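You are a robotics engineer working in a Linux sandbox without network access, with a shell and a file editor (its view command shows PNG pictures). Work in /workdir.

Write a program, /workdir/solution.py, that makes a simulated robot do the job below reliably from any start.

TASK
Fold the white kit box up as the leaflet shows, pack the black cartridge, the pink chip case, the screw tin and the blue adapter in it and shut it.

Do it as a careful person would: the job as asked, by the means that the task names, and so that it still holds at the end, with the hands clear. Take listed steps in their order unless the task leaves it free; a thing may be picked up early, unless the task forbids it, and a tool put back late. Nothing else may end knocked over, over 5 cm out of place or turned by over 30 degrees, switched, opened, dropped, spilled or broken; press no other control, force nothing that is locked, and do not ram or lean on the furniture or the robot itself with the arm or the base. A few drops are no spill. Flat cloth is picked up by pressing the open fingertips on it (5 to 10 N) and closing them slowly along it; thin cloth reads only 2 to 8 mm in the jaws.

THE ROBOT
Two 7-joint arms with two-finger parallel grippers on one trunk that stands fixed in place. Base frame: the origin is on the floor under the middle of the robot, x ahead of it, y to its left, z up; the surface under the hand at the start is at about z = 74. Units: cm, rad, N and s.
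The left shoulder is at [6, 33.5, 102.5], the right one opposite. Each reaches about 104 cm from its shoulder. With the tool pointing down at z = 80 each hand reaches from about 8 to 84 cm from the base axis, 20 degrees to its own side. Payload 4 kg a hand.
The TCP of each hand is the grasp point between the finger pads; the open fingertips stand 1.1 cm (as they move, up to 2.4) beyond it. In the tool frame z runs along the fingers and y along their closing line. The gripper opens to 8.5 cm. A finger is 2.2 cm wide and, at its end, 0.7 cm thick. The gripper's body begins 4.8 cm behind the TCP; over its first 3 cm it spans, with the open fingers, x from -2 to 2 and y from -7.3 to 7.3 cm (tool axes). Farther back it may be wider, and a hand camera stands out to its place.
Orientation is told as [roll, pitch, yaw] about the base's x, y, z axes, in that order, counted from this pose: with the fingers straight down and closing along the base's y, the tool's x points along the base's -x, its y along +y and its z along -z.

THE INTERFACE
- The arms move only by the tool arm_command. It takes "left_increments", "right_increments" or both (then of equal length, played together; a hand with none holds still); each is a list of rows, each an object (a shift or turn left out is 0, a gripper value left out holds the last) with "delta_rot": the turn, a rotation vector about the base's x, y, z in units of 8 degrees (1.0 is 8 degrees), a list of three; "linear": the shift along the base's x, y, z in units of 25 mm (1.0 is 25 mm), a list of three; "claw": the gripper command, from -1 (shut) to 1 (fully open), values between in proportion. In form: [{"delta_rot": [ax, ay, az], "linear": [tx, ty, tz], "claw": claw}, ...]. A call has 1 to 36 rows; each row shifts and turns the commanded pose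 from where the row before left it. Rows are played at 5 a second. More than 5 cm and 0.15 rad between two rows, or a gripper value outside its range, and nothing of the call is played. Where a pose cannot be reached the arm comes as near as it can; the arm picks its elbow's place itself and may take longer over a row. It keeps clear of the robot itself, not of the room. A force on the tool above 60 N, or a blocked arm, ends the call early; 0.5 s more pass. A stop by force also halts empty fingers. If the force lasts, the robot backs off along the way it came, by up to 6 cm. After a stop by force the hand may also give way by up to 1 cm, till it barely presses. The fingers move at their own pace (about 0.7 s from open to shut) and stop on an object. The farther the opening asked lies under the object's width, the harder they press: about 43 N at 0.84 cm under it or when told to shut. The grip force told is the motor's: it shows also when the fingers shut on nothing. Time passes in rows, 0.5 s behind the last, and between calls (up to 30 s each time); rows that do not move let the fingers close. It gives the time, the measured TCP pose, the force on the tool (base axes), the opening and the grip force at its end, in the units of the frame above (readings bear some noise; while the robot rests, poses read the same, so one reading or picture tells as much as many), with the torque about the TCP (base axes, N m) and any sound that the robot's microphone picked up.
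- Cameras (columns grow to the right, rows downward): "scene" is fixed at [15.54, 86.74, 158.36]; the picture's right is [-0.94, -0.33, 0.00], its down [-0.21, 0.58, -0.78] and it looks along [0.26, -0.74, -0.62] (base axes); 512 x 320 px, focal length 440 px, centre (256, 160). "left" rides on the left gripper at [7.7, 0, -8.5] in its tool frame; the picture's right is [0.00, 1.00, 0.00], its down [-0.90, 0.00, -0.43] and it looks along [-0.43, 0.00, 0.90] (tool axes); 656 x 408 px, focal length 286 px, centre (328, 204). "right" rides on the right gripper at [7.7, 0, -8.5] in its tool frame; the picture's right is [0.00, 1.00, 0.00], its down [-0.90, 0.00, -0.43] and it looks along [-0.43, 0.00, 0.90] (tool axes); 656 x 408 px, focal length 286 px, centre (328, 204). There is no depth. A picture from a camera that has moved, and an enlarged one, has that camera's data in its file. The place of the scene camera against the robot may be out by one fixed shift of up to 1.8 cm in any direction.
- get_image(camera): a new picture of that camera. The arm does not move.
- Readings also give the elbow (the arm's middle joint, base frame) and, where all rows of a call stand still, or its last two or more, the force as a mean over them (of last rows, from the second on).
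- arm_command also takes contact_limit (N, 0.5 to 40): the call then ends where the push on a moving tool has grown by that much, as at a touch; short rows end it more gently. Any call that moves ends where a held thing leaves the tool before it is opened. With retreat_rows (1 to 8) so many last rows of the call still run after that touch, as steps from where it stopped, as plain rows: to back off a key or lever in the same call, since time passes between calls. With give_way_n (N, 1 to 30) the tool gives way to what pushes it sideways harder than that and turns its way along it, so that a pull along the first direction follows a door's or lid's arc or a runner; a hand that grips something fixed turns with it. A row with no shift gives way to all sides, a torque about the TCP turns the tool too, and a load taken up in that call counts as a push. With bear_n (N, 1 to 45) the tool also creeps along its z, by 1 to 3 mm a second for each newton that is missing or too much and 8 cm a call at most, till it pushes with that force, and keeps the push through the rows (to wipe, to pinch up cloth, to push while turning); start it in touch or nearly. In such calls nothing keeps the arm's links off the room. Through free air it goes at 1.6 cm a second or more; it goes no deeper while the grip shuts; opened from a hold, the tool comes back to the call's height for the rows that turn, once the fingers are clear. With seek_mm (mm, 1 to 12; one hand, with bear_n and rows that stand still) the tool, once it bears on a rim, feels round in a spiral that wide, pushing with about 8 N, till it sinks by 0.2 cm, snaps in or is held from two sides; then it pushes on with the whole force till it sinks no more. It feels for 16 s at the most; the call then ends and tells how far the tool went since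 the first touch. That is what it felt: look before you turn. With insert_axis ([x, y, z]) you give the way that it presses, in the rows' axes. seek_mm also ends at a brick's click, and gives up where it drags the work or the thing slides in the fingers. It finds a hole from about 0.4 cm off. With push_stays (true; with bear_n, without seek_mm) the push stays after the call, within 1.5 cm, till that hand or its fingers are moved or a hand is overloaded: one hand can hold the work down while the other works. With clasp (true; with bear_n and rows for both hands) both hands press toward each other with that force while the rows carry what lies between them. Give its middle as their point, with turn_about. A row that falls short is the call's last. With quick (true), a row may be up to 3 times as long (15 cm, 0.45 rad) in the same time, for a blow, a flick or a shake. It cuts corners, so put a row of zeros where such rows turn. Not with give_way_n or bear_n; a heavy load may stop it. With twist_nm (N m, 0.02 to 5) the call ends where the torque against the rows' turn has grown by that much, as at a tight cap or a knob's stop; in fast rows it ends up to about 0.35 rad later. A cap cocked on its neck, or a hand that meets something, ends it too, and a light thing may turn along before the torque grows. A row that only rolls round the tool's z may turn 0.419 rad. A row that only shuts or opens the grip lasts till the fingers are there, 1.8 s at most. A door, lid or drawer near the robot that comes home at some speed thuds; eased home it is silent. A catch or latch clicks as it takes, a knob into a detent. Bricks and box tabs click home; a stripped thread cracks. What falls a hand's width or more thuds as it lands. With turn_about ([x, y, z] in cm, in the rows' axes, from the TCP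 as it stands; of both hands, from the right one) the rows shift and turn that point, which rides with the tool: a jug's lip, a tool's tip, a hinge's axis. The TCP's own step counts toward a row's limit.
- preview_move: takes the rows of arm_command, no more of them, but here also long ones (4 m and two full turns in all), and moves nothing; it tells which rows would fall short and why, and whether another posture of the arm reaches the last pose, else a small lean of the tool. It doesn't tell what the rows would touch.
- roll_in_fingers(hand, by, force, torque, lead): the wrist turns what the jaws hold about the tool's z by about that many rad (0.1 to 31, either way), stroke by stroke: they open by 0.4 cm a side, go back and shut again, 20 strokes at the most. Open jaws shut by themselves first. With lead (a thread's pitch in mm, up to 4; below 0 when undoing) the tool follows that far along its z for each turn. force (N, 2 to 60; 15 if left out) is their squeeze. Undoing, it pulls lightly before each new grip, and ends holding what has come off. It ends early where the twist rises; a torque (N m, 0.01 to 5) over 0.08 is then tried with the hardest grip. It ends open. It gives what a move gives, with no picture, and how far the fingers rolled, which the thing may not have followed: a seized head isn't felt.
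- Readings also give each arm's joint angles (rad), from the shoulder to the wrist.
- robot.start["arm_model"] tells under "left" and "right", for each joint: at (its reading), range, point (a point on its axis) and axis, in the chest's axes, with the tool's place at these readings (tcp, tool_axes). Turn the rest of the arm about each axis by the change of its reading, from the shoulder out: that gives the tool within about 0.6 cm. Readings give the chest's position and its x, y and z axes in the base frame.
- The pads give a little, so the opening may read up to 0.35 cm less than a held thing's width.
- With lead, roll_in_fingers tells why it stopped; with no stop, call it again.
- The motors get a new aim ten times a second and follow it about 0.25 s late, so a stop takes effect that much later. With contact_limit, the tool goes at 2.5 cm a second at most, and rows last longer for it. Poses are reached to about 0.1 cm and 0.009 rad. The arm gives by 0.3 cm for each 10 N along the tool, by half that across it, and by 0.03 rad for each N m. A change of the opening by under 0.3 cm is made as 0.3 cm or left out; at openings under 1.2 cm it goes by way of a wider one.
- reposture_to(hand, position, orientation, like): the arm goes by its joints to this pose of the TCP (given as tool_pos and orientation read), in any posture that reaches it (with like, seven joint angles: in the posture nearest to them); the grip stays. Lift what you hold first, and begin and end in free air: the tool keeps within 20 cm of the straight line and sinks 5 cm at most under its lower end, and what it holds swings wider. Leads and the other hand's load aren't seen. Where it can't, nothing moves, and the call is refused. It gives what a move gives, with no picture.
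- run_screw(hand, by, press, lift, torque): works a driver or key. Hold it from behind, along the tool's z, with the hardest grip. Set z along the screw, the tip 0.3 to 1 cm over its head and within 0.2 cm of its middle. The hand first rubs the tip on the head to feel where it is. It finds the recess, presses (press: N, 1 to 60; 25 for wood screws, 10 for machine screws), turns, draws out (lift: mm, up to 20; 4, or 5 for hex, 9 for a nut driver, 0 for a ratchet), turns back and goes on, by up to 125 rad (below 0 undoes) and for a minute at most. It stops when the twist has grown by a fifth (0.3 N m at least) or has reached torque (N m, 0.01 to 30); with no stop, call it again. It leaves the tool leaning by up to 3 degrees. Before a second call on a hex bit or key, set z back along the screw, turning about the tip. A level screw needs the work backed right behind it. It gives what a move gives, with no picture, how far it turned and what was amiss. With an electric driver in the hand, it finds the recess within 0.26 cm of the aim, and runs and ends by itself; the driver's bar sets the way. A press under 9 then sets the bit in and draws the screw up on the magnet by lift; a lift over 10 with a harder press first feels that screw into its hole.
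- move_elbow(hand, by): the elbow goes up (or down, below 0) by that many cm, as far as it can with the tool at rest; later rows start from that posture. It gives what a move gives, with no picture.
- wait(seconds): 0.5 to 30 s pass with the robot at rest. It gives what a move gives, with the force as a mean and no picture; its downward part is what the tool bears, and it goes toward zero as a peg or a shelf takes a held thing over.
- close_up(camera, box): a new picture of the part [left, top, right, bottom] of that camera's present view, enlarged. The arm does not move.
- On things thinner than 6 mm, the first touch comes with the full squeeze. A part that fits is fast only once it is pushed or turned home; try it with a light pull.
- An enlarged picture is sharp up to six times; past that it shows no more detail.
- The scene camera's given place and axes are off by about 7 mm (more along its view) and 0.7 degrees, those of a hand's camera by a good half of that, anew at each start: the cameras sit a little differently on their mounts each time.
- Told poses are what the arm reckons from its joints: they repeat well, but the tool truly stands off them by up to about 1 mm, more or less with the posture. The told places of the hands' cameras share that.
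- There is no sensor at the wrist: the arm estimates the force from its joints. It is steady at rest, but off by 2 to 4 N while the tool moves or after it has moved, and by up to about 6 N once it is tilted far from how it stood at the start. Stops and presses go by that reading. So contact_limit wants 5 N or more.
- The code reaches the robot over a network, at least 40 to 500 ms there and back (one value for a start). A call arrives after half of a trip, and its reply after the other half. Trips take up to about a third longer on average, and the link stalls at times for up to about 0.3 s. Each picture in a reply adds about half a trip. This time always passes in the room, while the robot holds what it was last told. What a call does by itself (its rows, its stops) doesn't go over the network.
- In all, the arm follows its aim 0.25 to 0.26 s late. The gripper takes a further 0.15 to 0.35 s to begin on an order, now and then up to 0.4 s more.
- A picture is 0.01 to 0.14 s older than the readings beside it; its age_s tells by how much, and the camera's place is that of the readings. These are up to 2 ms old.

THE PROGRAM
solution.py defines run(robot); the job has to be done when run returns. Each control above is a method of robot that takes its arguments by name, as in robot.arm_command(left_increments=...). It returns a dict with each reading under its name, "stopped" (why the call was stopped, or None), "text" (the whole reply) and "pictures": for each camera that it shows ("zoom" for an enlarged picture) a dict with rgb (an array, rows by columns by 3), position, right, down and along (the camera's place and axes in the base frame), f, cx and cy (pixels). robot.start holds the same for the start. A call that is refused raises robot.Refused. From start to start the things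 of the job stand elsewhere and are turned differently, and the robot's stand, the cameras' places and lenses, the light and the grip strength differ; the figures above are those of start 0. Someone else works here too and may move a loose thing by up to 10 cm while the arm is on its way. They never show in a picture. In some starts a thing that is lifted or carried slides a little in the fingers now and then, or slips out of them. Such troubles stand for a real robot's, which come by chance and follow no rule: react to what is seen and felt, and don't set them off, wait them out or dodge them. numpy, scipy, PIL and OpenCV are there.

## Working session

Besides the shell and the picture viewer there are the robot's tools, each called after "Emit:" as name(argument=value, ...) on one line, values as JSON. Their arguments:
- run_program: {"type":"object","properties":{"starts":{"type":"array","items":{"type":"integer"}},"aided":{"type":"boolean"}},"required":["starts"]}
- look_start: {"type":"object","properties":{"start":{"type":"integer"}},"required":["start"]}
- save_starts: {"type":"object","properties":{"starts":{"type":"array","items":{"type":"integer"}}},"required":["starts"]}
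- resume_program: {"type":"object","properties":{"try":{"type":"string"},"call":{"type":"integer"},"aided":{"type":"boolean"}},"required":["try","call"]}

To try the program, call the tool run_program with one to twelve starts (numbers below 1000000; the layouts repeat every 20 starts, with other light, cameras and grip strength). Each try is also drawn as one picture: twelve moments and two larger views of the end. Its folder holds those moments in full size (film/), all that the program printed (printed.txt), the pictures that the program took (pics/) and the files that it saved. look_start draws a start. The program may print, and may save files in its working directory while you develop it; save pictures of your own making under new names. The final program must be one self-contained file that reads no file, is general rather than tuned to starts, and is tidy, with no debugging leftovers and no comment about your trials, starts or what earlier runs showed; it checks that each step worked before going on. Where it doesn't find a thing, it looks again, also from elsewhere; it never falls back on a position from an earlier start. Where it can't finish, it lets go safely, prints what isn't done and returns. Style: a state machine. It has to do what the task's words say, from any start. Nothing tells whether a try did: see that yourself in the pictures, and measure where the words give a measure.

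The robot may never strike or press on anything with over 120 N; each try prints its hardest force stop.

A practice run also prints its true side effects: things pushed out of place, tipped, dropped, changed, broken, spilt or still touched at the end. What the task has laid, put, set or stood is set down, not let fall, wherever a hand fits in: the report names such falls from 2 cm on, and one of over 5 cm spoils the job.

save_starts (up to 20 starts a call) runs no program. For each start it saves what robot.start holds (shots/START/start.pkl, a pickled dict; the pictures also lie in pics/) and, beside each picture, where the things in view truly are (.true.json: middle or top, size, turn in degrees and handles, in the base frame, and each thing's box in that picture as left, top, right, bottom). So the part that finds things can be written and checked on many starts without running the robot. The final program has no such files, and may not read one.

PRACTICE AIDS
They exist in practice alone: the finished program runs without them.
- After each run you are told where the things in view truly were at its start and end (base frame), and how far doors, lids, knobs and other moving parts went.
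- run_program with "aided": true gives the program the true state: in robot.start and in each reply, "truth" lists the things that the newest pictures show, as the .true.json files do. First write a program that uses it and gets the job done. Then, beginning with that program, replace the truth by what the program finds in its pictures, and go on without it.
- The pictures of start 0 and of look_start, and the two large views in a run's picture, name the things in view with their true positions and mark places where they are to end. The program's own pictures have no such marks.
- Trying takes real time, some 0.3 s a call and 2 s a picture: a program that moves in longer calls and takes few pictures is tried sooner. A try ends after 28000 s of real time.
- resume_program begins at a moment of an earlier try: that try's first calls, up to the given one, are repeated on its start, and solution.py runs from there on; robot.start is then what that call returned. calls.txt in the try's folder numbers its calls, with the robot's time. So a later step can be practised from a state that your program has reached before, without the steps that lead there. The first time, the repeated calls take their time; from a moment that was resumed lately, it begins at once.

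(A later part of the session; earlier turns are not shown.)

```bash
cd /workdir; cat src/3_box.py src/4_eyes.py
```

```text
# ------------------------------------------------------------------------------------- the box

CARD = 0.3              # thickness of the card
WALL = 4.3              # from a wall's foot crease to its top crease
FLOOR_U, FLOOR_V = 7.41, 8.65
SIDE_HEIGHT = 4.35
EAR_U = 7.06
WALL_TOP, INNER_WALL = 0.69, 4.15
LID, LID_V = 13.81, 8.22
WING, FLAP = 3.5, 3.44
FLAP_U = FLOOR_U + WALL + LID
FRONT_RIM = (-7.06, 4.6)    # u and height of the finished front wall's top


def mirrored(outline):
    return [(u, -v) for u, v in outline[::-1]]


def symmetric(outline):
    return outline + mirrored(outline)


def make_panels():
    """name: (parent, point on its crease, crease axis, outline), all as they lie in the flat blank."""
    panels = {
        'floor': (None, (0, 0), (0, 1), symmetric([(7.41, 8.65), (-7.41, 8.65)])),
        'front wall': ('floor', (-7.41, 0), (0, 1), symmetric([(-7.41, 8.9), (-11.71, 8.9)])),
        'wall top': ('front wall', (-11.71, 0), (0, 1), symmetric([(-11.71, 8.45), (-12.4, 8.45)])),
        'inner wall': ('wall top', (-12.4, 0), (0, 1), symmetric([(-12.4, 8.45), (-16.55, 8.2)])),
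        'back wall': ('floor', (7.41, 0), (0, -1), symmetric([(11.71, 8.72), (7.41, 8.72)])),
        'lid': ('back wall', (11.71, 0), (0, -1), symmetric([(25.52, 8.25), (11.71, 8.25)])),
        'lid flap': ('lid', (25.52, 0), (0, -1), symmetric([(28.95, 6.6), (25.52, 7.8)]))}
    for side in HANDS:
        sign = SIDE[side]
        flip = list if sign > 0 else mirrored
        panels[side + ' side'] = ('floor', (0, sign * FLOOR_V), (sign, 0),
                                  flip([(-7.06, 8.65), (7.06, 8.65), (7.06, 13.0), (-7.06, 13.0)]))
        panels[side + ' front ear'] = (side + ' side', (-EAR_U, 0), (0, 1), flip(
            [(-7.06, 9.0), (-7.06, 12.85), (-10.7, 12.85), (-12.7, 11.85), (-12.7, 9.0)]))
        panels[side + ' back ear'] = (side + ' side', (EAR_U, 0), (0, -1), flip(
            [(7.06, 9.0), (12.15, 9.0), (12.15, 11.85), (10.15, 12.85), (7.06, 12.85)]))
        panels[side + ' lid wing'] = ('lid', (0, sign * LID_V), (sign, 0), flip(
            [(12.35, 8.22), (24.95, 8.22), (23.55, 11.72), (16.3, 11.72), (14.0, 10.5), (13.1, 9.75), (12.5, 8.95)]))
    return panels


PANELS = make_panels()
CREASES = list(PANELS)[1:]
LOCKED = {'left side': 90, 'right side': 90, 'left front ear': 90, 'right front ear': 90,
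          'front wall': 89, 'wall top': 88, 'inner wall': 91}


def panel_frames(angle):
    """name: (rotation, shift) that take a panel from its place in the blank to its place in the box."""
    frames = {}
    for name, (parent, point, axis, _) in PANELS.items():
        outer, shift = frames[parent] if parent else (np.eye(3), np.array([0, 0, CARD / 2]))
        cross = np.array([[0, 0, axis[1]], [0, 0, -axis[0]], [-axis[1], axis[0], 0]])
        turn = np.eye(3) + sin(angle[name]) * cross + (1 - cos(angle[name])) * cross @ cross
        point = np.array([*point, 0.0])
        frames[name] = outer @ turn, shift + outer @ (point - turn @ point)
    return frames


def along_path(corners, spacing):
    """Points on the straight lines through these corners, at most `spacing` apart."""
    corners = np.asarray(corners, float)
    legs = [np.linspace(a, b, int(length((b - a)[:3]) / spacing) + 1, endpoint=False) for a, b in zip(corners, corners[1:])]
    return np.concatenate(legs + [corners[-1:]])


class Box:
    """What is known of the box: its pose (x, y, turn) and the angle of each crease."""

    def __init__(self, pose=None, angle=()):
        self.pose = pose
        self.angle = {**dict.fromkeys(PANELS, 0.0), **dict(angle)}

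    def points(self):
        """Points on the edges of all panels, in the box frame."""
        return np.concatenate([along_path(PANELS[name][3] + PANELS[name][3][:1], 0.8) @ turn[:, :2].T + shift
                               for name, (turn, shift) in panel_frames(self.angle).items()])

    def top(self):
        return self.points()[:, 2].max()

    def holds(self, part):
        return bool(self.front_locked() and np.all(np.abs(local(self.pose, part)) < [6.5, 8]))

    def front_edge_height(self):
        slopes = np.cumsum([self.angle[name] for name in ('front wall', 'wall top', 'inner wall')])
        return sin(slopes) @ [WALL, WALL_TOP, INNER_WALL] + 4 * (slopes[-1] > 90)

    def front_locked(self):
        return self.angle['front wall'] > 80 and self.angle['wall top'] + self.angle['inner wall'] > 165

    def lid_down(self):
        return self.angle['back wall'] + self.angle['lid'] < 30

    def is_shut(self):
        return self.angle['back wall'] > 82 and self.angle['back wall'] + self.angle['lid'] > 174


def lid_point(back, lid, reach):
    """(u, z) on the lid's outer face, `reach` from its crease, at these angles of back wall and lid."""
    crease = np.array([FLOOR_U, CARD / 2]) + WALL * heading(back)
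    return crease + reach * heading(back + lid) + CARD / 2 * heading(back + lid - 90)


def flap_point(lid, flap, reach):
    """(u, z) on the flap's outer face, `reach` from its crease, while the back wall stands."""
    crease = np.array([FLOOR_U, CARD / 2 + WALL]) + LID * heading(90 + lid)
    return crease + reach * heading(90 + lid + flap) + CARD / 2 * heading(lid + flap)


def curl_point(front, curl, reach):
    """(-u, z) of a finger's lower edge that bears on the inner wall, `reach` from its crease.

    `front` is the front wall's angle, and `curl` how much further the inner wall is turned.
    """
    inner = front + curl
    crease = (np.array([FLOOR_U, CARD / 2]) + WALL * heading(front)
              + WALL_TOP * heading(front + min(90, 0.7 * curl)) + CARD / 2 * heading(inner - 90))
    point, edge = crease + reach * heading(inner), crease + INNER_WALL * heading(inner)
    return max(point[0], edge[0]), point[1]


# The parts: width (across which they are gripped), length, height, and their place (u, v) in the box.
PARTS = {'black cartridge': ((4.6, 5.8, 1.8), (-2.5, 3.0)),
         'pink chip case': ((3.8, 5.6, 2.0), (3.4, -3.5)),
         'screw tin': ((4.4, 4.4, 2.1), (3.5, 3.1)),
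         'blue adapter': ((3.4, 5.4, 1.7), (-2.8, -3.6))}
ROUND_PART = 'screw tin'
GRIP_HEIGHT = 0.5       # of the fingertips above a part's foot


# -------------------------------------------------------------------------------------- seeing

WOOD = (0.26, -0.40)    # usual log(red / green) and log(blue / green) of the table top
WORKPLACE = (57, 0), (45, 58)   # middle and half size of the part of the table that is searched
MARK_SPACING = 0.9      # of the marks along the box's edges
COLOURS = ('wood', 'pale', 'pink', 'red', 'blue')
TIN_RIM = 2.1 * heading(np.arange(0, 360, 10.0))
# The other parts' tops: half its length and width, its colour, and the same for its label.
TOPS = {'black cartridge': ((2.9, 2.3), None, (1.75, 1.95), 'red'),
        'pink chip case': ((2.8, 1.9), 'pink', (1.15, 1.57), 'pale'),
        'blue adapter': ((2.1, 1.68), 'blue', (1.12, 1.37), 'pale')}


def ramp(value, zero, one):
    return np.clip((value - zero) / (one - zero), 0, 1)


def blurred(image, sigma):
    return cv2.GaussianBlur(image, (0, 0), sigma)


def unit(vector):
    return vector / np.maximum(length(vector), 1e-9)[..., None]


def turned_left(vector):
    return np.stack([-vector[..., 1], vector[..., 0]], -1)


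def doubled(direction):
    """A unit vector at twice its angle, which is the same for a line's two directions."""
    x, y = direction[..., 0], direction[..., 1]
    return np.stack([x * x - y * y, 2 * x * y], -1)


def sample(image, pixels):
    """The image's values at these (column, row) places; zero outside."""
    flat = pixels.reshape(-1, 2).astype(np.float32)
    grid = np.concatenate([flat, np.zeros((1000 - len(flat) % 1000, 2), np.float32)]).reshape(-1, 1000, 2)
    values = cv2.remap(image, grid, None, cv2.INTER_LINEAR)
    return values.reshape((-1,) + image.shape[2:])[:len(flat)].reshape(pixels.shape[:-1] + image.shape[2:])


def colour_slopes(shades):
    """How the colours change along the columns and along the rows."""
    return [cv2.Sobel(shades, cv2.CV_32F, *order, scale=1 / 8) for order in ((1, 0), (0, 1))]


def edge_energy(shades):
    """For each pixel the doubled direction across its edge, times the edge's energy, and that energy."""
    x, y = colour_slopes(shades)
    return np.dstack([(x * x - y * y).sum(2), (2 * x * y).sum(2), (x * x + y * y).sum(2)])


def edge_field(energy, sigma, faint=0.018):
    """The doubled direction across the strongest edge within about `sigma` pixels; near zero without one."""
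    near = blurred(energy, sigma)
    return near[..., :2] / (near[..., 2:] + faint ** 2 * (0.35 + 0.65 / sigma))


def thin_edges(energy):
    """The doubled direction across the sharp edges, on lines one pixel wide; less for faint edges."""
    across = np.sqrt(length(energy[..., :2]))
    slopes = 2000 * across[..., None] * heading(bearing(energy) / 2)
    lines = cv2.Canny(*np.moveaxis(slopes.astype(np.int16), 2, 0), 15, 25, L2gradient=True) > 0
    return unit(energy[..., :2]) * (lines * ramp(across - 0.8 * blurred(across, 2.5), 0.006, 0.02))[..., None]


def within(outline, points):
    """Whether points lie inside a convex outline."""
    corners = np.array(outline, float)
    normals = turned_left(np.roll(corners, -1, 0) - corners)
    sides = points @ normals.T - np.sum(corners * normals, 1)
    return np.all(sides > 0, -1) | np.all(sides < 0, -1)


def edge_marks(outline, spacing):
    """Points spread over the sides of an outline, and each side's direction."""
    points, directions = [], []
    for start, end in zip(np.array(outline, float), np.roll(outline, -1, 0)):
        count = int(np.ceil(length(end - start) / spacing))
        points += [start + (end - start) * (k + 0.5) / count for k in range(count)]
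        directions += [unit(end - start)] * count
    return np.array(points), np.array(directions)


def make_box_marks():
    """Points on both faces of all cut edges and creases: panel, place and direction in the blank, whether on a crease."""
    marks = []
    for index, (name, (parent, _, _, outline)) in enumerate(PANELS.items()):
        for point, direction in zip(*edge_marks(outline, MARK_SPACING)):
            inward = turned_left(direction) * (1 if within(outline, point + 0.01 * turned_left(direction)) else -1)
            beyond = [other for other, panel in PANELS.items() if within(panel[3], point - 0.03 * inward)]
            if beyond in ([], [parent]):
                marks += [(index, [*(point + face * inward * len(beyond)), face], [*direction, 0], bool(beyond))
                          for face in (CARD / 2, -CARD / 2)]
    return [np.array(column) for column in zip(*marks)]


MARK_PANEL, MARK_PLACE, MARK_DIRECTION, MARK_ON_CREASE = make_box_marks()


def box_marks(pose, angle):
    """Where the marks on the box's edges are in the base frame, and their directions."""
    turns, shifts = (np.array(column)[MARK_PANEL] for column in zip(*panel_frames(angle).values()))
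    return (placed(pose, np.einsum('nij,nj->ni', turns, MARK_PLACE) + shifts),
            placed(np.multiply(pose, [0, 0, 1]), np.einsum('nij,nj->ni', turns, MARK_DIRECTION)))


def box_solids(box):
    """The corners of those panels that stand up."""
    corners = [placed(box.pose, np.array(PANELS[name][3]) @ turn[:, :2].T + shift) for name, (turn, shift) in panel_frames(box.angle).items()]
    return [panel for panel in corners if panel[:, 2].max() > 2]


def hidden_by_box(box, eye, points):
    """Whether a panel lies between these points and the eye."""
    points, eye = np.c_[local(box.pose, points), points[:, 2]], np.r_[local(box.pose, eye), eye[2]]
    hidden = np.zeros(len(points), bool)
    for name, (turn, shift) in panel_frames(box.angle).items():
        start, ray = (points - shift) @ turn, (eye - points) @ turn
        share = (np.array([[0.1], [-0.1]]) - start[:, 2]) / (ray[:, 2] + 1e-9)
        hidden |= np.any((share > 0) & (share < 1) & within(PANELS[name][3], start[:, :2] + share[..., None] * ray[:, :2]), 0)
    return hidden


def part_marks(name, pose, floor=0.0):
    """Points round a part's top and round its label in the base frame, and their directions."""
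    corners = np.array([(1, 1), (-1, 1), (-1, -1), (1, -1)])
    outlines = [TIN_RIM] if name == ROUND_PART else [half * corners for half in TOPS[name][::2]]
    points, directions = (np.concatenate(column) for column in zip(*[edge_marks(outline, 0.45) for outline in outlines]))
    return (placed(pose, np.c_[points, np.full(len(points), floor + PARTS[name][0][2])]),
            placed(np.multiply(pose, [0, 0, 1]), np.c_[directions, np.zeros(len(points))]))


def hand_solids(arms, hand, own):
    """Corner points of convex solids that together cover a hand, as its `own` camera or the other one sees it."""
    half, tip = arms.gap(hand) / 2, tip_beyond_tcp(arms.gap(hand))
    point, axes = arms.tcp(hand)
    solids = [[(x * wide, side * y, z) for x in (-1, 1) for wide, y, z in section] for side in (-1, 1) for section in (
        [(1.5, half - 0.35, tip + 0.35), (1.5, half + 1.1, tip + 0.35), (1.5, half - 0.35, tip - 4.2), (1.2, half + 1.7, tip - 0.6),
         (1.2, half + 1.7, tip - 4.2)],
        [(1.5, half - 0.2, tip - 3.9), (1.5, half + 3.1, tip - 4.2), (2.2, 0.3, -7.5), (1.6, 6.8, -7.0)])]
    if not own:
        solids += [[(x, y, z) for x in (-5, 10.5) for y in (-4.8, 4.8) for z in (-7.5, -34)]]
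    return [point + np.array(solid) @ axes.T for solid in solids]


class View:
    """A picture from a hand's camera, with what is read from it."""

    def __init__(self, hand, picture, mount, wood):
        self.hand, self.mount = hand, mount
        self.eye = np.array(picture['position']) - [0, 0, TABLE]
        self.axes = np.array([picture['right'], picture['down'], picture['along']])
        self.focus, self.centre = picture['f'], np.array([picture['cx'], picture['cy']]) - 0.5
        red, green, blue = np.moveaxis(np.log(blurred(picture['rgb'].astype(np.float32), 0.7) + 8), 2, 0)
        self.tint = blurred(np.dstack([red - green, blue - green]), 0.7)
        light = (red + green + blue) / 3
        self.shades = np.dstack([np.log(np.exp(light) + 25), 1.2 * self.tint])
        self.energy = blurred(edge_energy(self.shades), 0.6)
        self.lines = thin_edges(self.energy)
        self.fields = {}
        self.clear = np.zeros(light.shape, np.float32)
        self.clear[4:-4, 4:-4] = 1
        self.light = light - np.percentile(light, 70)
        self.balance(wood)

    def balance(self, wood):
        """Sort the pixels by their colour, as compared with the table's."""
        a, b = np.moveaxis(self.tint - np.float32(wood), 2, 0)
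        self.colours = dict(zip(COLOURS, (
            ramp(np.abs(a), 0.15, 0.09) * ramp(np.abs(b), 0.19, 0.12) * ramp(self.light, -1.5, -1.2),
            ramp(b, 0.06, 0.14) * ramp(b, 0.58, 0.5) * ramp(a, 0, -0.06) * ramp(a, -0.46, -0.38) * ramp(self.light, -1.0, -0.7),
            ramp(b, 0.1, 0.18) * ramp(a + b, 0.18, 0.28) * ramp(a, -0.16, -0.08) * ramp(self.light, -1.2, -0.9),
< truncated lines 312-424 >
... + self.mean_edge(placed(pose, outline), placed(pose, directions)), np.arange(-180, 180, 4.0))[0]

    def find_part(self, name):
        if name == ROUND_PART:
            return self.find_tin()
        top, colour, label, label_colour = TOPS[name]
        spots = area_points([(-top[0], top[0], top[1])], 0.2)
        on_label = np.all(np.abs(spots) < np.subtract(label, 0.15), 1)
        on_top = np.any(np.abs(spots) > np.add(label, 0.15), 1) & np.all(np.abs(spots) < np.subtract(top, 0.1), 1)
        zones = [(label_colour, on_label), ('busy', on_label)] + [(colour, on_top)] * bool(colour)

        def score(pose):
            likeness = np.prod([ramp(self.mean(layer, placed(pose, spots[zone])), 0.1, 0.7) for layer, zone in zones], 0)
            return likeness * self.mean_edge(*part_marks(name, pose))
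        return self.best(score, np.arange(0, 180, 15.0))

    def find_tin(self):
        """The tin mirrors the room, so it is known by its round rim, with print inside it and calm round about."""
        ring = heading(np.arange(0, 360, 10.0))
        coloured = sum(self.mean(colour, 1.8 * ring) for colour in ('pink', 'red', 'blue'))
        likeness = (ramp(self.mean('busy', 0.5 * ring), 0.1, 0.5) * ramp(coloured, 0.5, 0.2)
                    * ramp(self.mean('busy', 3.2 * ring), 1.0, 0.5) * ramp(self.mean('wood', 3.4 * ring), -0.6, 0.4))
        return self.best(lambda pose: likeness * self.mean_edge(*part_marks(ROUND_PART, pose)), [0.0])


class Match:
    """The marks on a thing's edges, as they are placed by some values that are adjusted to a few views."""

    def __init__(self, views, box):
        self.views, self.box = views, box

    def marks(self):
        return box_marks(self.box.pose, self.box.angle)

    def visible(self, view, points, chosen=True):
        shown = chosen & view.shows(points)
        shown[shown] = ~hidden_by_box(self.box, view.eye, points[shown])
        return shown

    def tally(self, sigma=1.5):
        """How many marks are found on the pictures' edges, and how many should be."""
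        points, directions = self.marks()
        found = count = 0.0
        for view in self.views:
            shown = self.visible(view, points)
            shares = view.shares(points[shown], directions[shown])
            found += shares @ view.evidence(points[shown], directions[shown], sigma)
            count += shares.sum()
        return found, count

    def quality(self):
        found, count = self.tally()
        return found / max(count, 1)

    def fit(self, adopt, values, spread, reaches=(3, 2, 1.5, 1.2), trust=0.05):
        """Have `adopt` take over the values that put the marks on the edges; each may change by about its `spread`."""
        start, values = np.array(values, float), np.array(values, float)
        for reach in reaches:
            points, directions = self.marks()
            shown = [self.visible(view, points) for view in self.views]
            edges = [view.nearest_edges(points[chosen], directions[chosen], reach) for view, chosen in zip(self.views, shown)]

            def misses(trial):
                adopt(trial)
                moved = self.marks()[0]
                return np.concatenate([np.sum((view.project(moved[chosen]) - found) * normals, -1)
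                                       for view, chosen, (normals, found, _) in zip(self.views, shown, edges)])
            miss, step = misses(values), np.zeros(len(values))
            slopes = np.transpose([misses(values + nudge) - miss for nudge in 0.01 * np.eye(len(values))]) / 0.01
            for _ in range(4):
                weight = trust * np.concatenate([edge[2] for edge in edges]) / (1 + (2 * (miss + slopes @ step) / reach) ** 2) ** 2
                step = -np.linalg.solve((slopes.T * weight) @ slopes + np.diag(1 / np.square(spread)),
                                        slopes.T @ (weight * miss) + (values - start) / np.square(spread))
            values = values + step
            adopt(values)


class BoxMatch(Match):
    BY_CHANCE = 0.2     # the evidence from which on a mark speaks for a match

    def __init__(self, views, pose, angle):
        super().__init__(views, Box(pose, angle))

    def visible(self, view, points):
        bent = np.abs([self.box.angle[name] for name in PANELS])[MARK_PANEL] > 25
        return super().visible(view, points, bent | ~MARK_ON_CREASE)

    def score(self, sigma=1.5):
        found, count = self.tally(sigma)
        return found - self.BY_CHANCE * count

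    def search_pose(self, shift=1.5, turn=6.0, count=11, sigma=3):
        """Try shifts and turns up to these sizes about the middle of what is in view."""
        points, directions = self.marks()
        shown = [np.flatnonzero(self.visible(view, points))[::3] for view in self.views]
        if sum(map(len, shown)):
            middle = np.r_[points[np.concatenate(shown), :2].mean(0), 0]
            shares = np.stack(np.meshgrid(*[np.linspace(-1, 1, count)] * 3), -1).reshape(count, -1, 1, 3)
            steps = shares * [shift, shift, turn]
            scores = [sum(view.evidence(placed(group + middle, points[chosen] - middle),
                                        placed(group * [0, 0, 1], directions[chosen]), sigma).sum(1)
                          for view, chosen in zip(self.views, shown)) for group in steps]
            step = steps.reshape(-1, 3)[np.argmax(scores * (1 - 0.05 * length(shares[:, :, 0])))]
            self.box.pose = placed(step + middle, self.box.pose - middle) + [0, 0, step[2]]

    def search_crease(self, name):
        angle, scores = self.box.angle, []
        trials = np.r_[angle[name], np.arange(-30 * ('ear' in name), 112, 1.5 if name in ('back wall', 'lid') else 3.5)]
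        for angle[name] in trials:
            scores.append(self.score(2) - 2 * ramp(abs(angle[name] - trials[0]), 0, 30))
        angle[name] = trials[np.argmax(scores)]

    def refine(self, creases=()):
        def adopt(values):
            self.box.pose = values[:3]
            self.box.angle.update(zip(creases, values[3:]))
        self.fit(adopt, np.r_[self.box.pose, [self.box.angle[name] for name in creases]], [0.25, 0.25, 0.8] + [3] * len(creases))

    def calibrate(self, mounts):
        """Adjust the pose together with the way the cameras sit on the hands."""
        def adopt(values):
            self.box.pose = values[:3]
            mounts['left'][:], mounts['right'][:] = values[3:].reshape(2, 6)
        self.fit(adopt, np.r_[self.box.pose, mounts['left'], mounts['right']], [1, 1, 3] + [0.3] * 12,
                 (6, 5, 4, 3, 2, 1.5, 1.2, 1), trust=0.3)


class PartMatch(Match):
    def __init__(self, views, box, name, pose, floor):
        super().__init__(views, box)
        self.name, self.pose, self.floor = name, pose, floor

    def marks(self):
        return part_marks(self.name, self.pose, self.floor)

    def refine(self):
        def adopt(values):
            self.pose = values
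        self.fit(adopt, self.pose, [0.3, 0.3, 8], (5, 3, 2, 1.5), trust=0.3)


class Table:
    """Where the table ends, and where it is covered by things that are not the job's."""

    def __init__(self):
        self.front = self.map = self.covered = None
        self.things = np.zeros((0, 3))

    def note(self, views, box, parts):
        if self.front is None:
            self.front = placed(box.pose, box.points())[:, 0].min()
        self.map = Map(views, *WORKPLACE, 0.5, 0.0, box_solids(box))
        points, layers = self.map.points, self.map.layers
        ours = area_distance(footprint(box), local(box.pose, points)) < 1
        for part in parts.values():
            ours |= length(points - part[:2]) < 5
        self.covered = (blurred(layers['wood'], 1.5) < 0.4) & (points[..., 0] > self.front) & ~ours
        inner = cv2.erode(self.covered.astype(np.uint8), np.ones((7, 7))) > 0
        standing = points[inner & (layers['busy'] > 0.4)][::2]
        self.things = np.c_[standing, np.full(len(standing), 5.0)]

    def taken(self, points):
        cells = np.round((points[..., :2] - self.map.points[0, 0]) / self.map.cell).astype(int)
        return self.covered[tuple(np.moveaxis(np.clip(cells, 0, np.subtract(self.covered.shape, 1)), -1, 0))]


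class Eyes:
    """Keeps the box and the parts where the hands' cameras show them."""

    # x, y (toward the hand's own side), azimuth and lean of the poses from which the table is surveyed
    SURVEY = ((36, 20, 180, 0), (60, 16, 180, -5), (48, 22, 90, 0), (56, 20, 0, -10))
    LOST = 0.3          # a match of less quality is none

    def __init__(self, robot, arms, box):
        self.robot, self.arms, self.box = robot, arms, box
        self.mounts = {hand: np.zeros(6) for hand in HANDS}
        self.wood = dict.fromkeys(HANDS, WOOD)
        self.parts, self.in_sight, self.table = {}, set(), Table()
        self.surveys = 0

    def views(self, hands=HANDS):
        views = []
        for hand in hands:
            view = View(hand, self.robot.get_image(camera=hand)['pictures'][hand], self.mounts[hand], self.wood[hand])
            view.clear = view.clear_of(hand_solids(self.arms, hand, True) + hand_solids(self.arms, OTHER[hand], False))
            views.append(view)
        return views

    def survey(self):
        """Look over the whole table, each time from somewhat other places."""
        aside, views = (0, 12, -6)[self.surveys % 3], []
        self.surveys += 1
        for x, y, azimuth, lean in self.SURVEY:
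            self.arms.travel({hand: (x, SIDE[hand] * (y + aside), 24, SIDE[hand] * azimuth, lean, 0) for hand in HANDS}, 24, 0)
            views += self.views()
        if self.box.pose is None:
            self.find_blank(views)
        else:
            self.find_box(views)
        self.in_sight = set()
        for name in PARTS:
            self.follow_part(views, name, everywhere=True)
        self.table.note(views, self.box, self.parts)

    def find_blank(self, views):
        for hand in HANDS:
            own = [view for view in views if view.hand == hand]
            tints = np.concatenate([view.tint[(view.clear > 0) & (view.light > -0.6)][::20] for view in own])
            for radius in (0.3, 0.2, 0.12, 0.08):
                self.wood[hand] = np.median(tints[length(tints - self.wood[hand]) < radius], 0)
            for view in own:
                view.balance(self.wood[hand])
        match = BoxMatch(views, Map(views, *WORKPLACE, 0.6, CARD).find_blank()[0], self.box.angle)
        match.search_pose()
        match.calibrate(self.mounts)
        self.adopt(match)

    def find_box(self, views):
        match = BoxMatch(views, self.box.pose, self.box.angle)
        match.search_pose(13, 45, 31, sigma=5)
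        match.search_pose()
        match.refine()
        for name in CREASES:
            if not (self.box.front_locked() and name in LOCKED):
                match.search_crease(name)
        match.refine(CREASES)
        self.adopt(match)

    def follow_box(self, views, expected):
        """Take the best of three guesses: all is as expected, or nearly so, or the creases are still as they were."""
        box, creases = self.box, [name for name in CREASES if name in expected]
        guesses = [({**box.angle, **expected}, moved) for moved in (False, True)] + [(box.angle, True)] * bool(expected)
        matches = []
        for angle, moved in guesses:
            match = BoxMatch(views, box.pose, angle)
            if moved:
                match.search_pose()
            match.refine(creases)
            for name in creases * moved:
                match.search_crease(name)
            match.refine(creases)
            matches.append((match.score() - 3 * moved, match))
        best = max(matches, key=lambda pair: pair[0])[1]
        if expected or best.tally()[1] > 25:
            self.adopt(best)

    def adopt(self, match):
        if match.quality() < self.LOST:
            raise Trouble('the box is not seen where it should be')
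        self.move_box(match.box.pose)
        self.box.angle = {**match.box.angle, **(LOCKED if match.box.front_locked() else {})}

    def move_box(self, pose):
        """What lies in the box moves with it."""
        for name, part in self.parts.items():
            if self.box.holds(part):
                self.parts[name] = np.r_[placed(pose, local(self.box.pose, part)), part[2] + pose[2] - self.box.pose[2]]
        self.box.pose = pose

    def find_part(self, views, name, region, least, floor=0.0):
        """The pose of a part that matches with at `least` this merit in a region (middle, half size), or None."""
        scene = Map(views, *region, 0.2, floor + PARTS[name][0][2], box_solids(self.box))
        others = [self.parts[other][:2] for other in self.in_sight - {name}]
        best = least, None
        for pose, score in scene.find_part(name):
            if score > 0.2 and all(length(pose[:2] - other) > 3 for other in others):
                match = PartMatch(views, self.box, name, pose, floor)
                match.refine()
                best = max(best, (np.sqrt(score) * match.quality(), match.pose), key=lambda pair: pair[0])
        return best[1]

    def follow_part(self, views, name, everywhere=False):
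        """Look for a part at its last place and, if it is not there, round about."""
        last, pose = self.parts.get(name), None
        if last is not None:
            match = PartMatch(views, self.box, name, last, CARD * self.box.holds(last))
            near = [view for view in views if view.overlooks(last) and match.visible(view, match.marks()[0]).mean() > 0.7]
            if not near:
                return
            pose = self.find_part(near, name, (last[:2], (4, 4)), 0.3, match.floor)
        if pose is None:
            pose = self.find_part(views, name, WORKPLACE if everywhere else (last[:2], (16, 16)), 0.42)
        if pose is not None:
            self.parts[name] = pose
            self.in_sight.add(name)
        elif everywhere and last is not None and not self.box.holds(last):
            del self.parts[name]

    def look(self, expected=None):
        """Bring the box and the parts up to date; `expected` holds the angles of creases that have been worked on."""
        views = self.views()
        self.follow_box(views, expected or {})
        self.in_sight = set()
        for name in list(self.parts):
            self.follow_part(views, name)

    def hold_picture(self, hand, name):
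        """The edges round the middle of a held part's label."""
        view, = self.views([hand])
        label = self.arms.tip(hand) + [0, 0, PARTS[name][0][2] - GRIP_HEIGHT]
        return cv2.getRectSubPix(np.sqrt(view.energy[..., 2]), (101, 101), tuple(view.project(label)))

    def has_slid(self, hand, name, before):
        likeness = cv2.matchTemplate(self.hold_picture(hand, name), before[26:-26, 26:-26], cv2.TM_CCOEFF_NORMED)
        return likeness.max() > likeness[18:-18, 18:-18].max() + 0.15
```

```bash
cd /workdir; sed -n 174,292p src/4_eyes.py
```

```text
            ramp(b, 0.06, 0.14) * ramp(b, 0.58, 0.5) * ramp(a, 0, -0.06) * ramp(a, -0.46, -0.38) * ramp(self.light, -1.0, -0.7),
            ramp(b, 0.1, 0.18) * ramp(a + b, 0.18, 0.28) * ramp(a, -0.16, -0.08) * ramp(self.light, -1.2, -0.9),
            ramp(a, 0.14, 0.26) * ramp(a - b, -0.1, 0.05),
            ramp(b, 0.45, 0.55))))

    def in_camera(self, points):
        turn = Rotation.from_rotvec(np.radians(self.mount[3:])).as_matrix()
        return ((points - self.eye) @ self.axes.T - self.mount[:3]) @ turn

    def project(self, points):
        seen = self.in_camera(points)
        return self.centre + self.focus * seen[..., :2] / np.maximum(seen[..., 2:], 0.05)

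    def clear_of(self, solids):
        """The part of the picture that these solids leave free."""
        clear = self.clear.copy()
        for corners in solids:
            if self.in_camera(corners)[:, 2].min() > 0.5:
                cv2.fillConvexPoly(clear, cv2.convexHull(self.project(corners).astype(np.int32)), 0)
        return clear

    def shows(self, points):
        return (sample(self.clear, self.project(points)) > 0.99) & (self.in_camera(points)[..., 2] > 3)

    def overlooks(self, place):
        """Whether this place on the table is seen from near by and well from above."""
        return length(place[:2] - self.eye[:2]) < min(1.3 * self.eye[2], 35)

    def normals(self, points, directions):
        return unit(turned_left(self.project(points + 0.05 * directions) - self.project(points)))

    def evidence(self, points, directions, sigma):
        """Near 1 where the picture has an edge of this direction within about `sigma` pixels, else near 0."""
        if sigma not in self.fields:
            self.fields[sigma] = blurred(self.lines * self.clear[..., None], sigma) * 2.5 * sigma
        field = sample(self.fields[sigma], self.project(points))
        agreement = np.sum(field * doubled(self.normals(points, directions)), -1)
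        return np.clip(agreement, 0, 1)

    def shares(self, points, directions):
        """A weight for each mark such that a piece of an edge in the picture counts once, however many marks lie on it."""
        pixels = self.project(points).astype(np.float32)
        spans = self.project(points + MARK_SPACING * directions).astype(np.float32) - pixels
        size, along = length(spans), unit(spans)
        offsets = [axes @ pixels.T - np.sum(axes * pixels, 1)[:, None] for axes in (along, turned_left(along))]
        overlap = ramp(np.abs(offsets[0]), size[:, None] + 0.1, 0) * ramp(np.abs(offsets[1]), 5, 1.5) * (along @ along.T) ** 4
        return length(np.cross(directions, unit(points - self.eye))) / np.maximum(overlap.sum(1), 1)

    def nearest_edges(self, points, directions, reach):
        """For each point the normal in the picture, the pixel of the best edge within `reach`, and how clear it is."""
        pixels, normals = self.project(points), self.normals(points, directions)
        steps = np.arange(-2 * reach - 1, 2 * reach + 1.1, 0.5)
        energy = sample(self.energy, pixels[:, None] + steps[:, None] * normals[:, None])
        across = np.sqrt(np.maximum(np.sum(energy[..., :2] * doubled(normals)[:, None], -1), 0))
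        before, middle, after = across[:, :-2], across[:, 1:-1], across[:, 2:]
        merit = (middle >= np.maximum(before, after)) * middle / (middle + 0.03) * np.exp(-0.5 * (steps[1:-1] / reach) ** 2)
        best = np.arange(len(points)), merit.argmax(1)
        between = 0.25 * (after - before)[best] / np.maximum((2 * middle - before - after)[best], 1e-6)
        found = pixels + (steps[1:-1][best[1]] + np.clip(between, -0.25, 0.25))[:, None] * normals
        return normals, found, (merit[best] > 0) * ramp(middle[best], 0.008, 0.035)


class Map:
    """What the views show at one height over a part of the table, as seen from above."""

    def __init__(self, views, middle, half_size, cell, height, solids=()):
        steps = [np.arange(-half, half, cell) + centre for centre, half in zip(middle, half_size)]
        self.cell, self.points = cell, np.stack(np.meshgrid(*steps, indexing='ij'), -1)
        points = np.dstack([self.points, np.full(self.points.shape[:2], height)])
        total, weight = np.zeros(points.shape[:2] + (len(COLOURS) + 3,), np.float32), np.zeros(points.shape[:2], np.float32)
        for view in views:
            pixels, ray = view.project(points), view.eye - points
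            seen = (sample(view.clear_of(solids), pixels) > 0.99) & (view.in_camera(points)[..., 2] > 3)
            share = cv2.erode(seen.astype(np.float32), np.ones((3, 3))) * (ray[..., 2] / length(ray)) ** 3 / ray[..., 2]
            energy = edge_energy(blurred(sample(view.shades, pixels), 0.7))
            layers = [sample(view.colours[colour], pixels) for colour in COLOURS]
            total += share[..., None] * np.dstack(layers + [edge_field(energy, 1.3, 0.025)[..., ::-1] * [1, -1],
                                                            ramp(np.sqrt(blurred(energy[..., 2], 1.0)), 0.02, 0.06)])
            weight += share
        self.layers = dict(zip(COLOURS + ('skew edge', 'straight edge', 'busy'),
                               np.moveaxis(total / np.maximum(weight, 1e-9)[..., None], 2, 0)))
        self.layers['seen'] = (weight > 0).astype(np.float32)

    def mean(self, layer, offsets, factors=1.0):
        """For each cell the mean of a layer over these offsets from it, as far as they are seen."""
        cells = np.round(offsets[:, :2] / self.cell).astype(int)
        size = np.abs(cells).max()

        def total(image, weights):
            kernel = np.zeros((2 * size + 1,) * 2, np.float32)
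            np.add.at(kernel, tuple((cells + size).T), weights)
            return cv2.filter2D(image, -1, kernel, borderType=cv2.BORDER_CONSTANT)
        return total(self.layers[layer], factors) / np.maximum(total(self.layers['seen'], 1.0), 0.5 * len(cells))

    def mean_edge(self, offsets, directions):
        straight, skew = doubled(turned_left(directions[:, :2])).T
        return self.mean('straight edge', offsets, straight) + self.mean('skew edge', offsets, skew)

    def best(self, score, turns):
        """The three poses (x, y, turn), well apart, at which `score(turn)` is highest, each with its score."""
        scores = np.array([score(np.array([0, 0, turn])) for turn in turns])
        peaks, found = scores.max(0), []
        for _ in range(3):
            cell = np.unravel_index(peaks.argmax(), peaks.shape)
            found.append((np.r_[self.points[cell], turns[scores[:, cell[0], cell[1]].argmax()]], peaks[cell]))
            peaks[length(self.points - self.points[cell]) < 3] = 0
        return found

    def find_blank(self):
        outline, directions = (column[~MARK_ON_CREASE] for column in box_marks((0, 0, 0), Box().angle))
        spots = area_points([(-20, 32, 16)], 1.0)
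        inside = np.any([within(panel[3], spots) for panel in PANELS.values()], 0)
        return self.best(lambda pose: self.mean('pale', placed(pose, spots[inside])) - self.mean('wood', placed(pose, spots[inside]))
                         + 0.3 * self.mean('wood', placed(pose, spots[~inside]))
                         + self.mean_edge(placed(pose, outline), placed(pose, directions)), np.arange(-180, 180, 4.0))[0]

    def find_part(self, name):
        if name == ROUND_PART:
            return self.find_tin()
```

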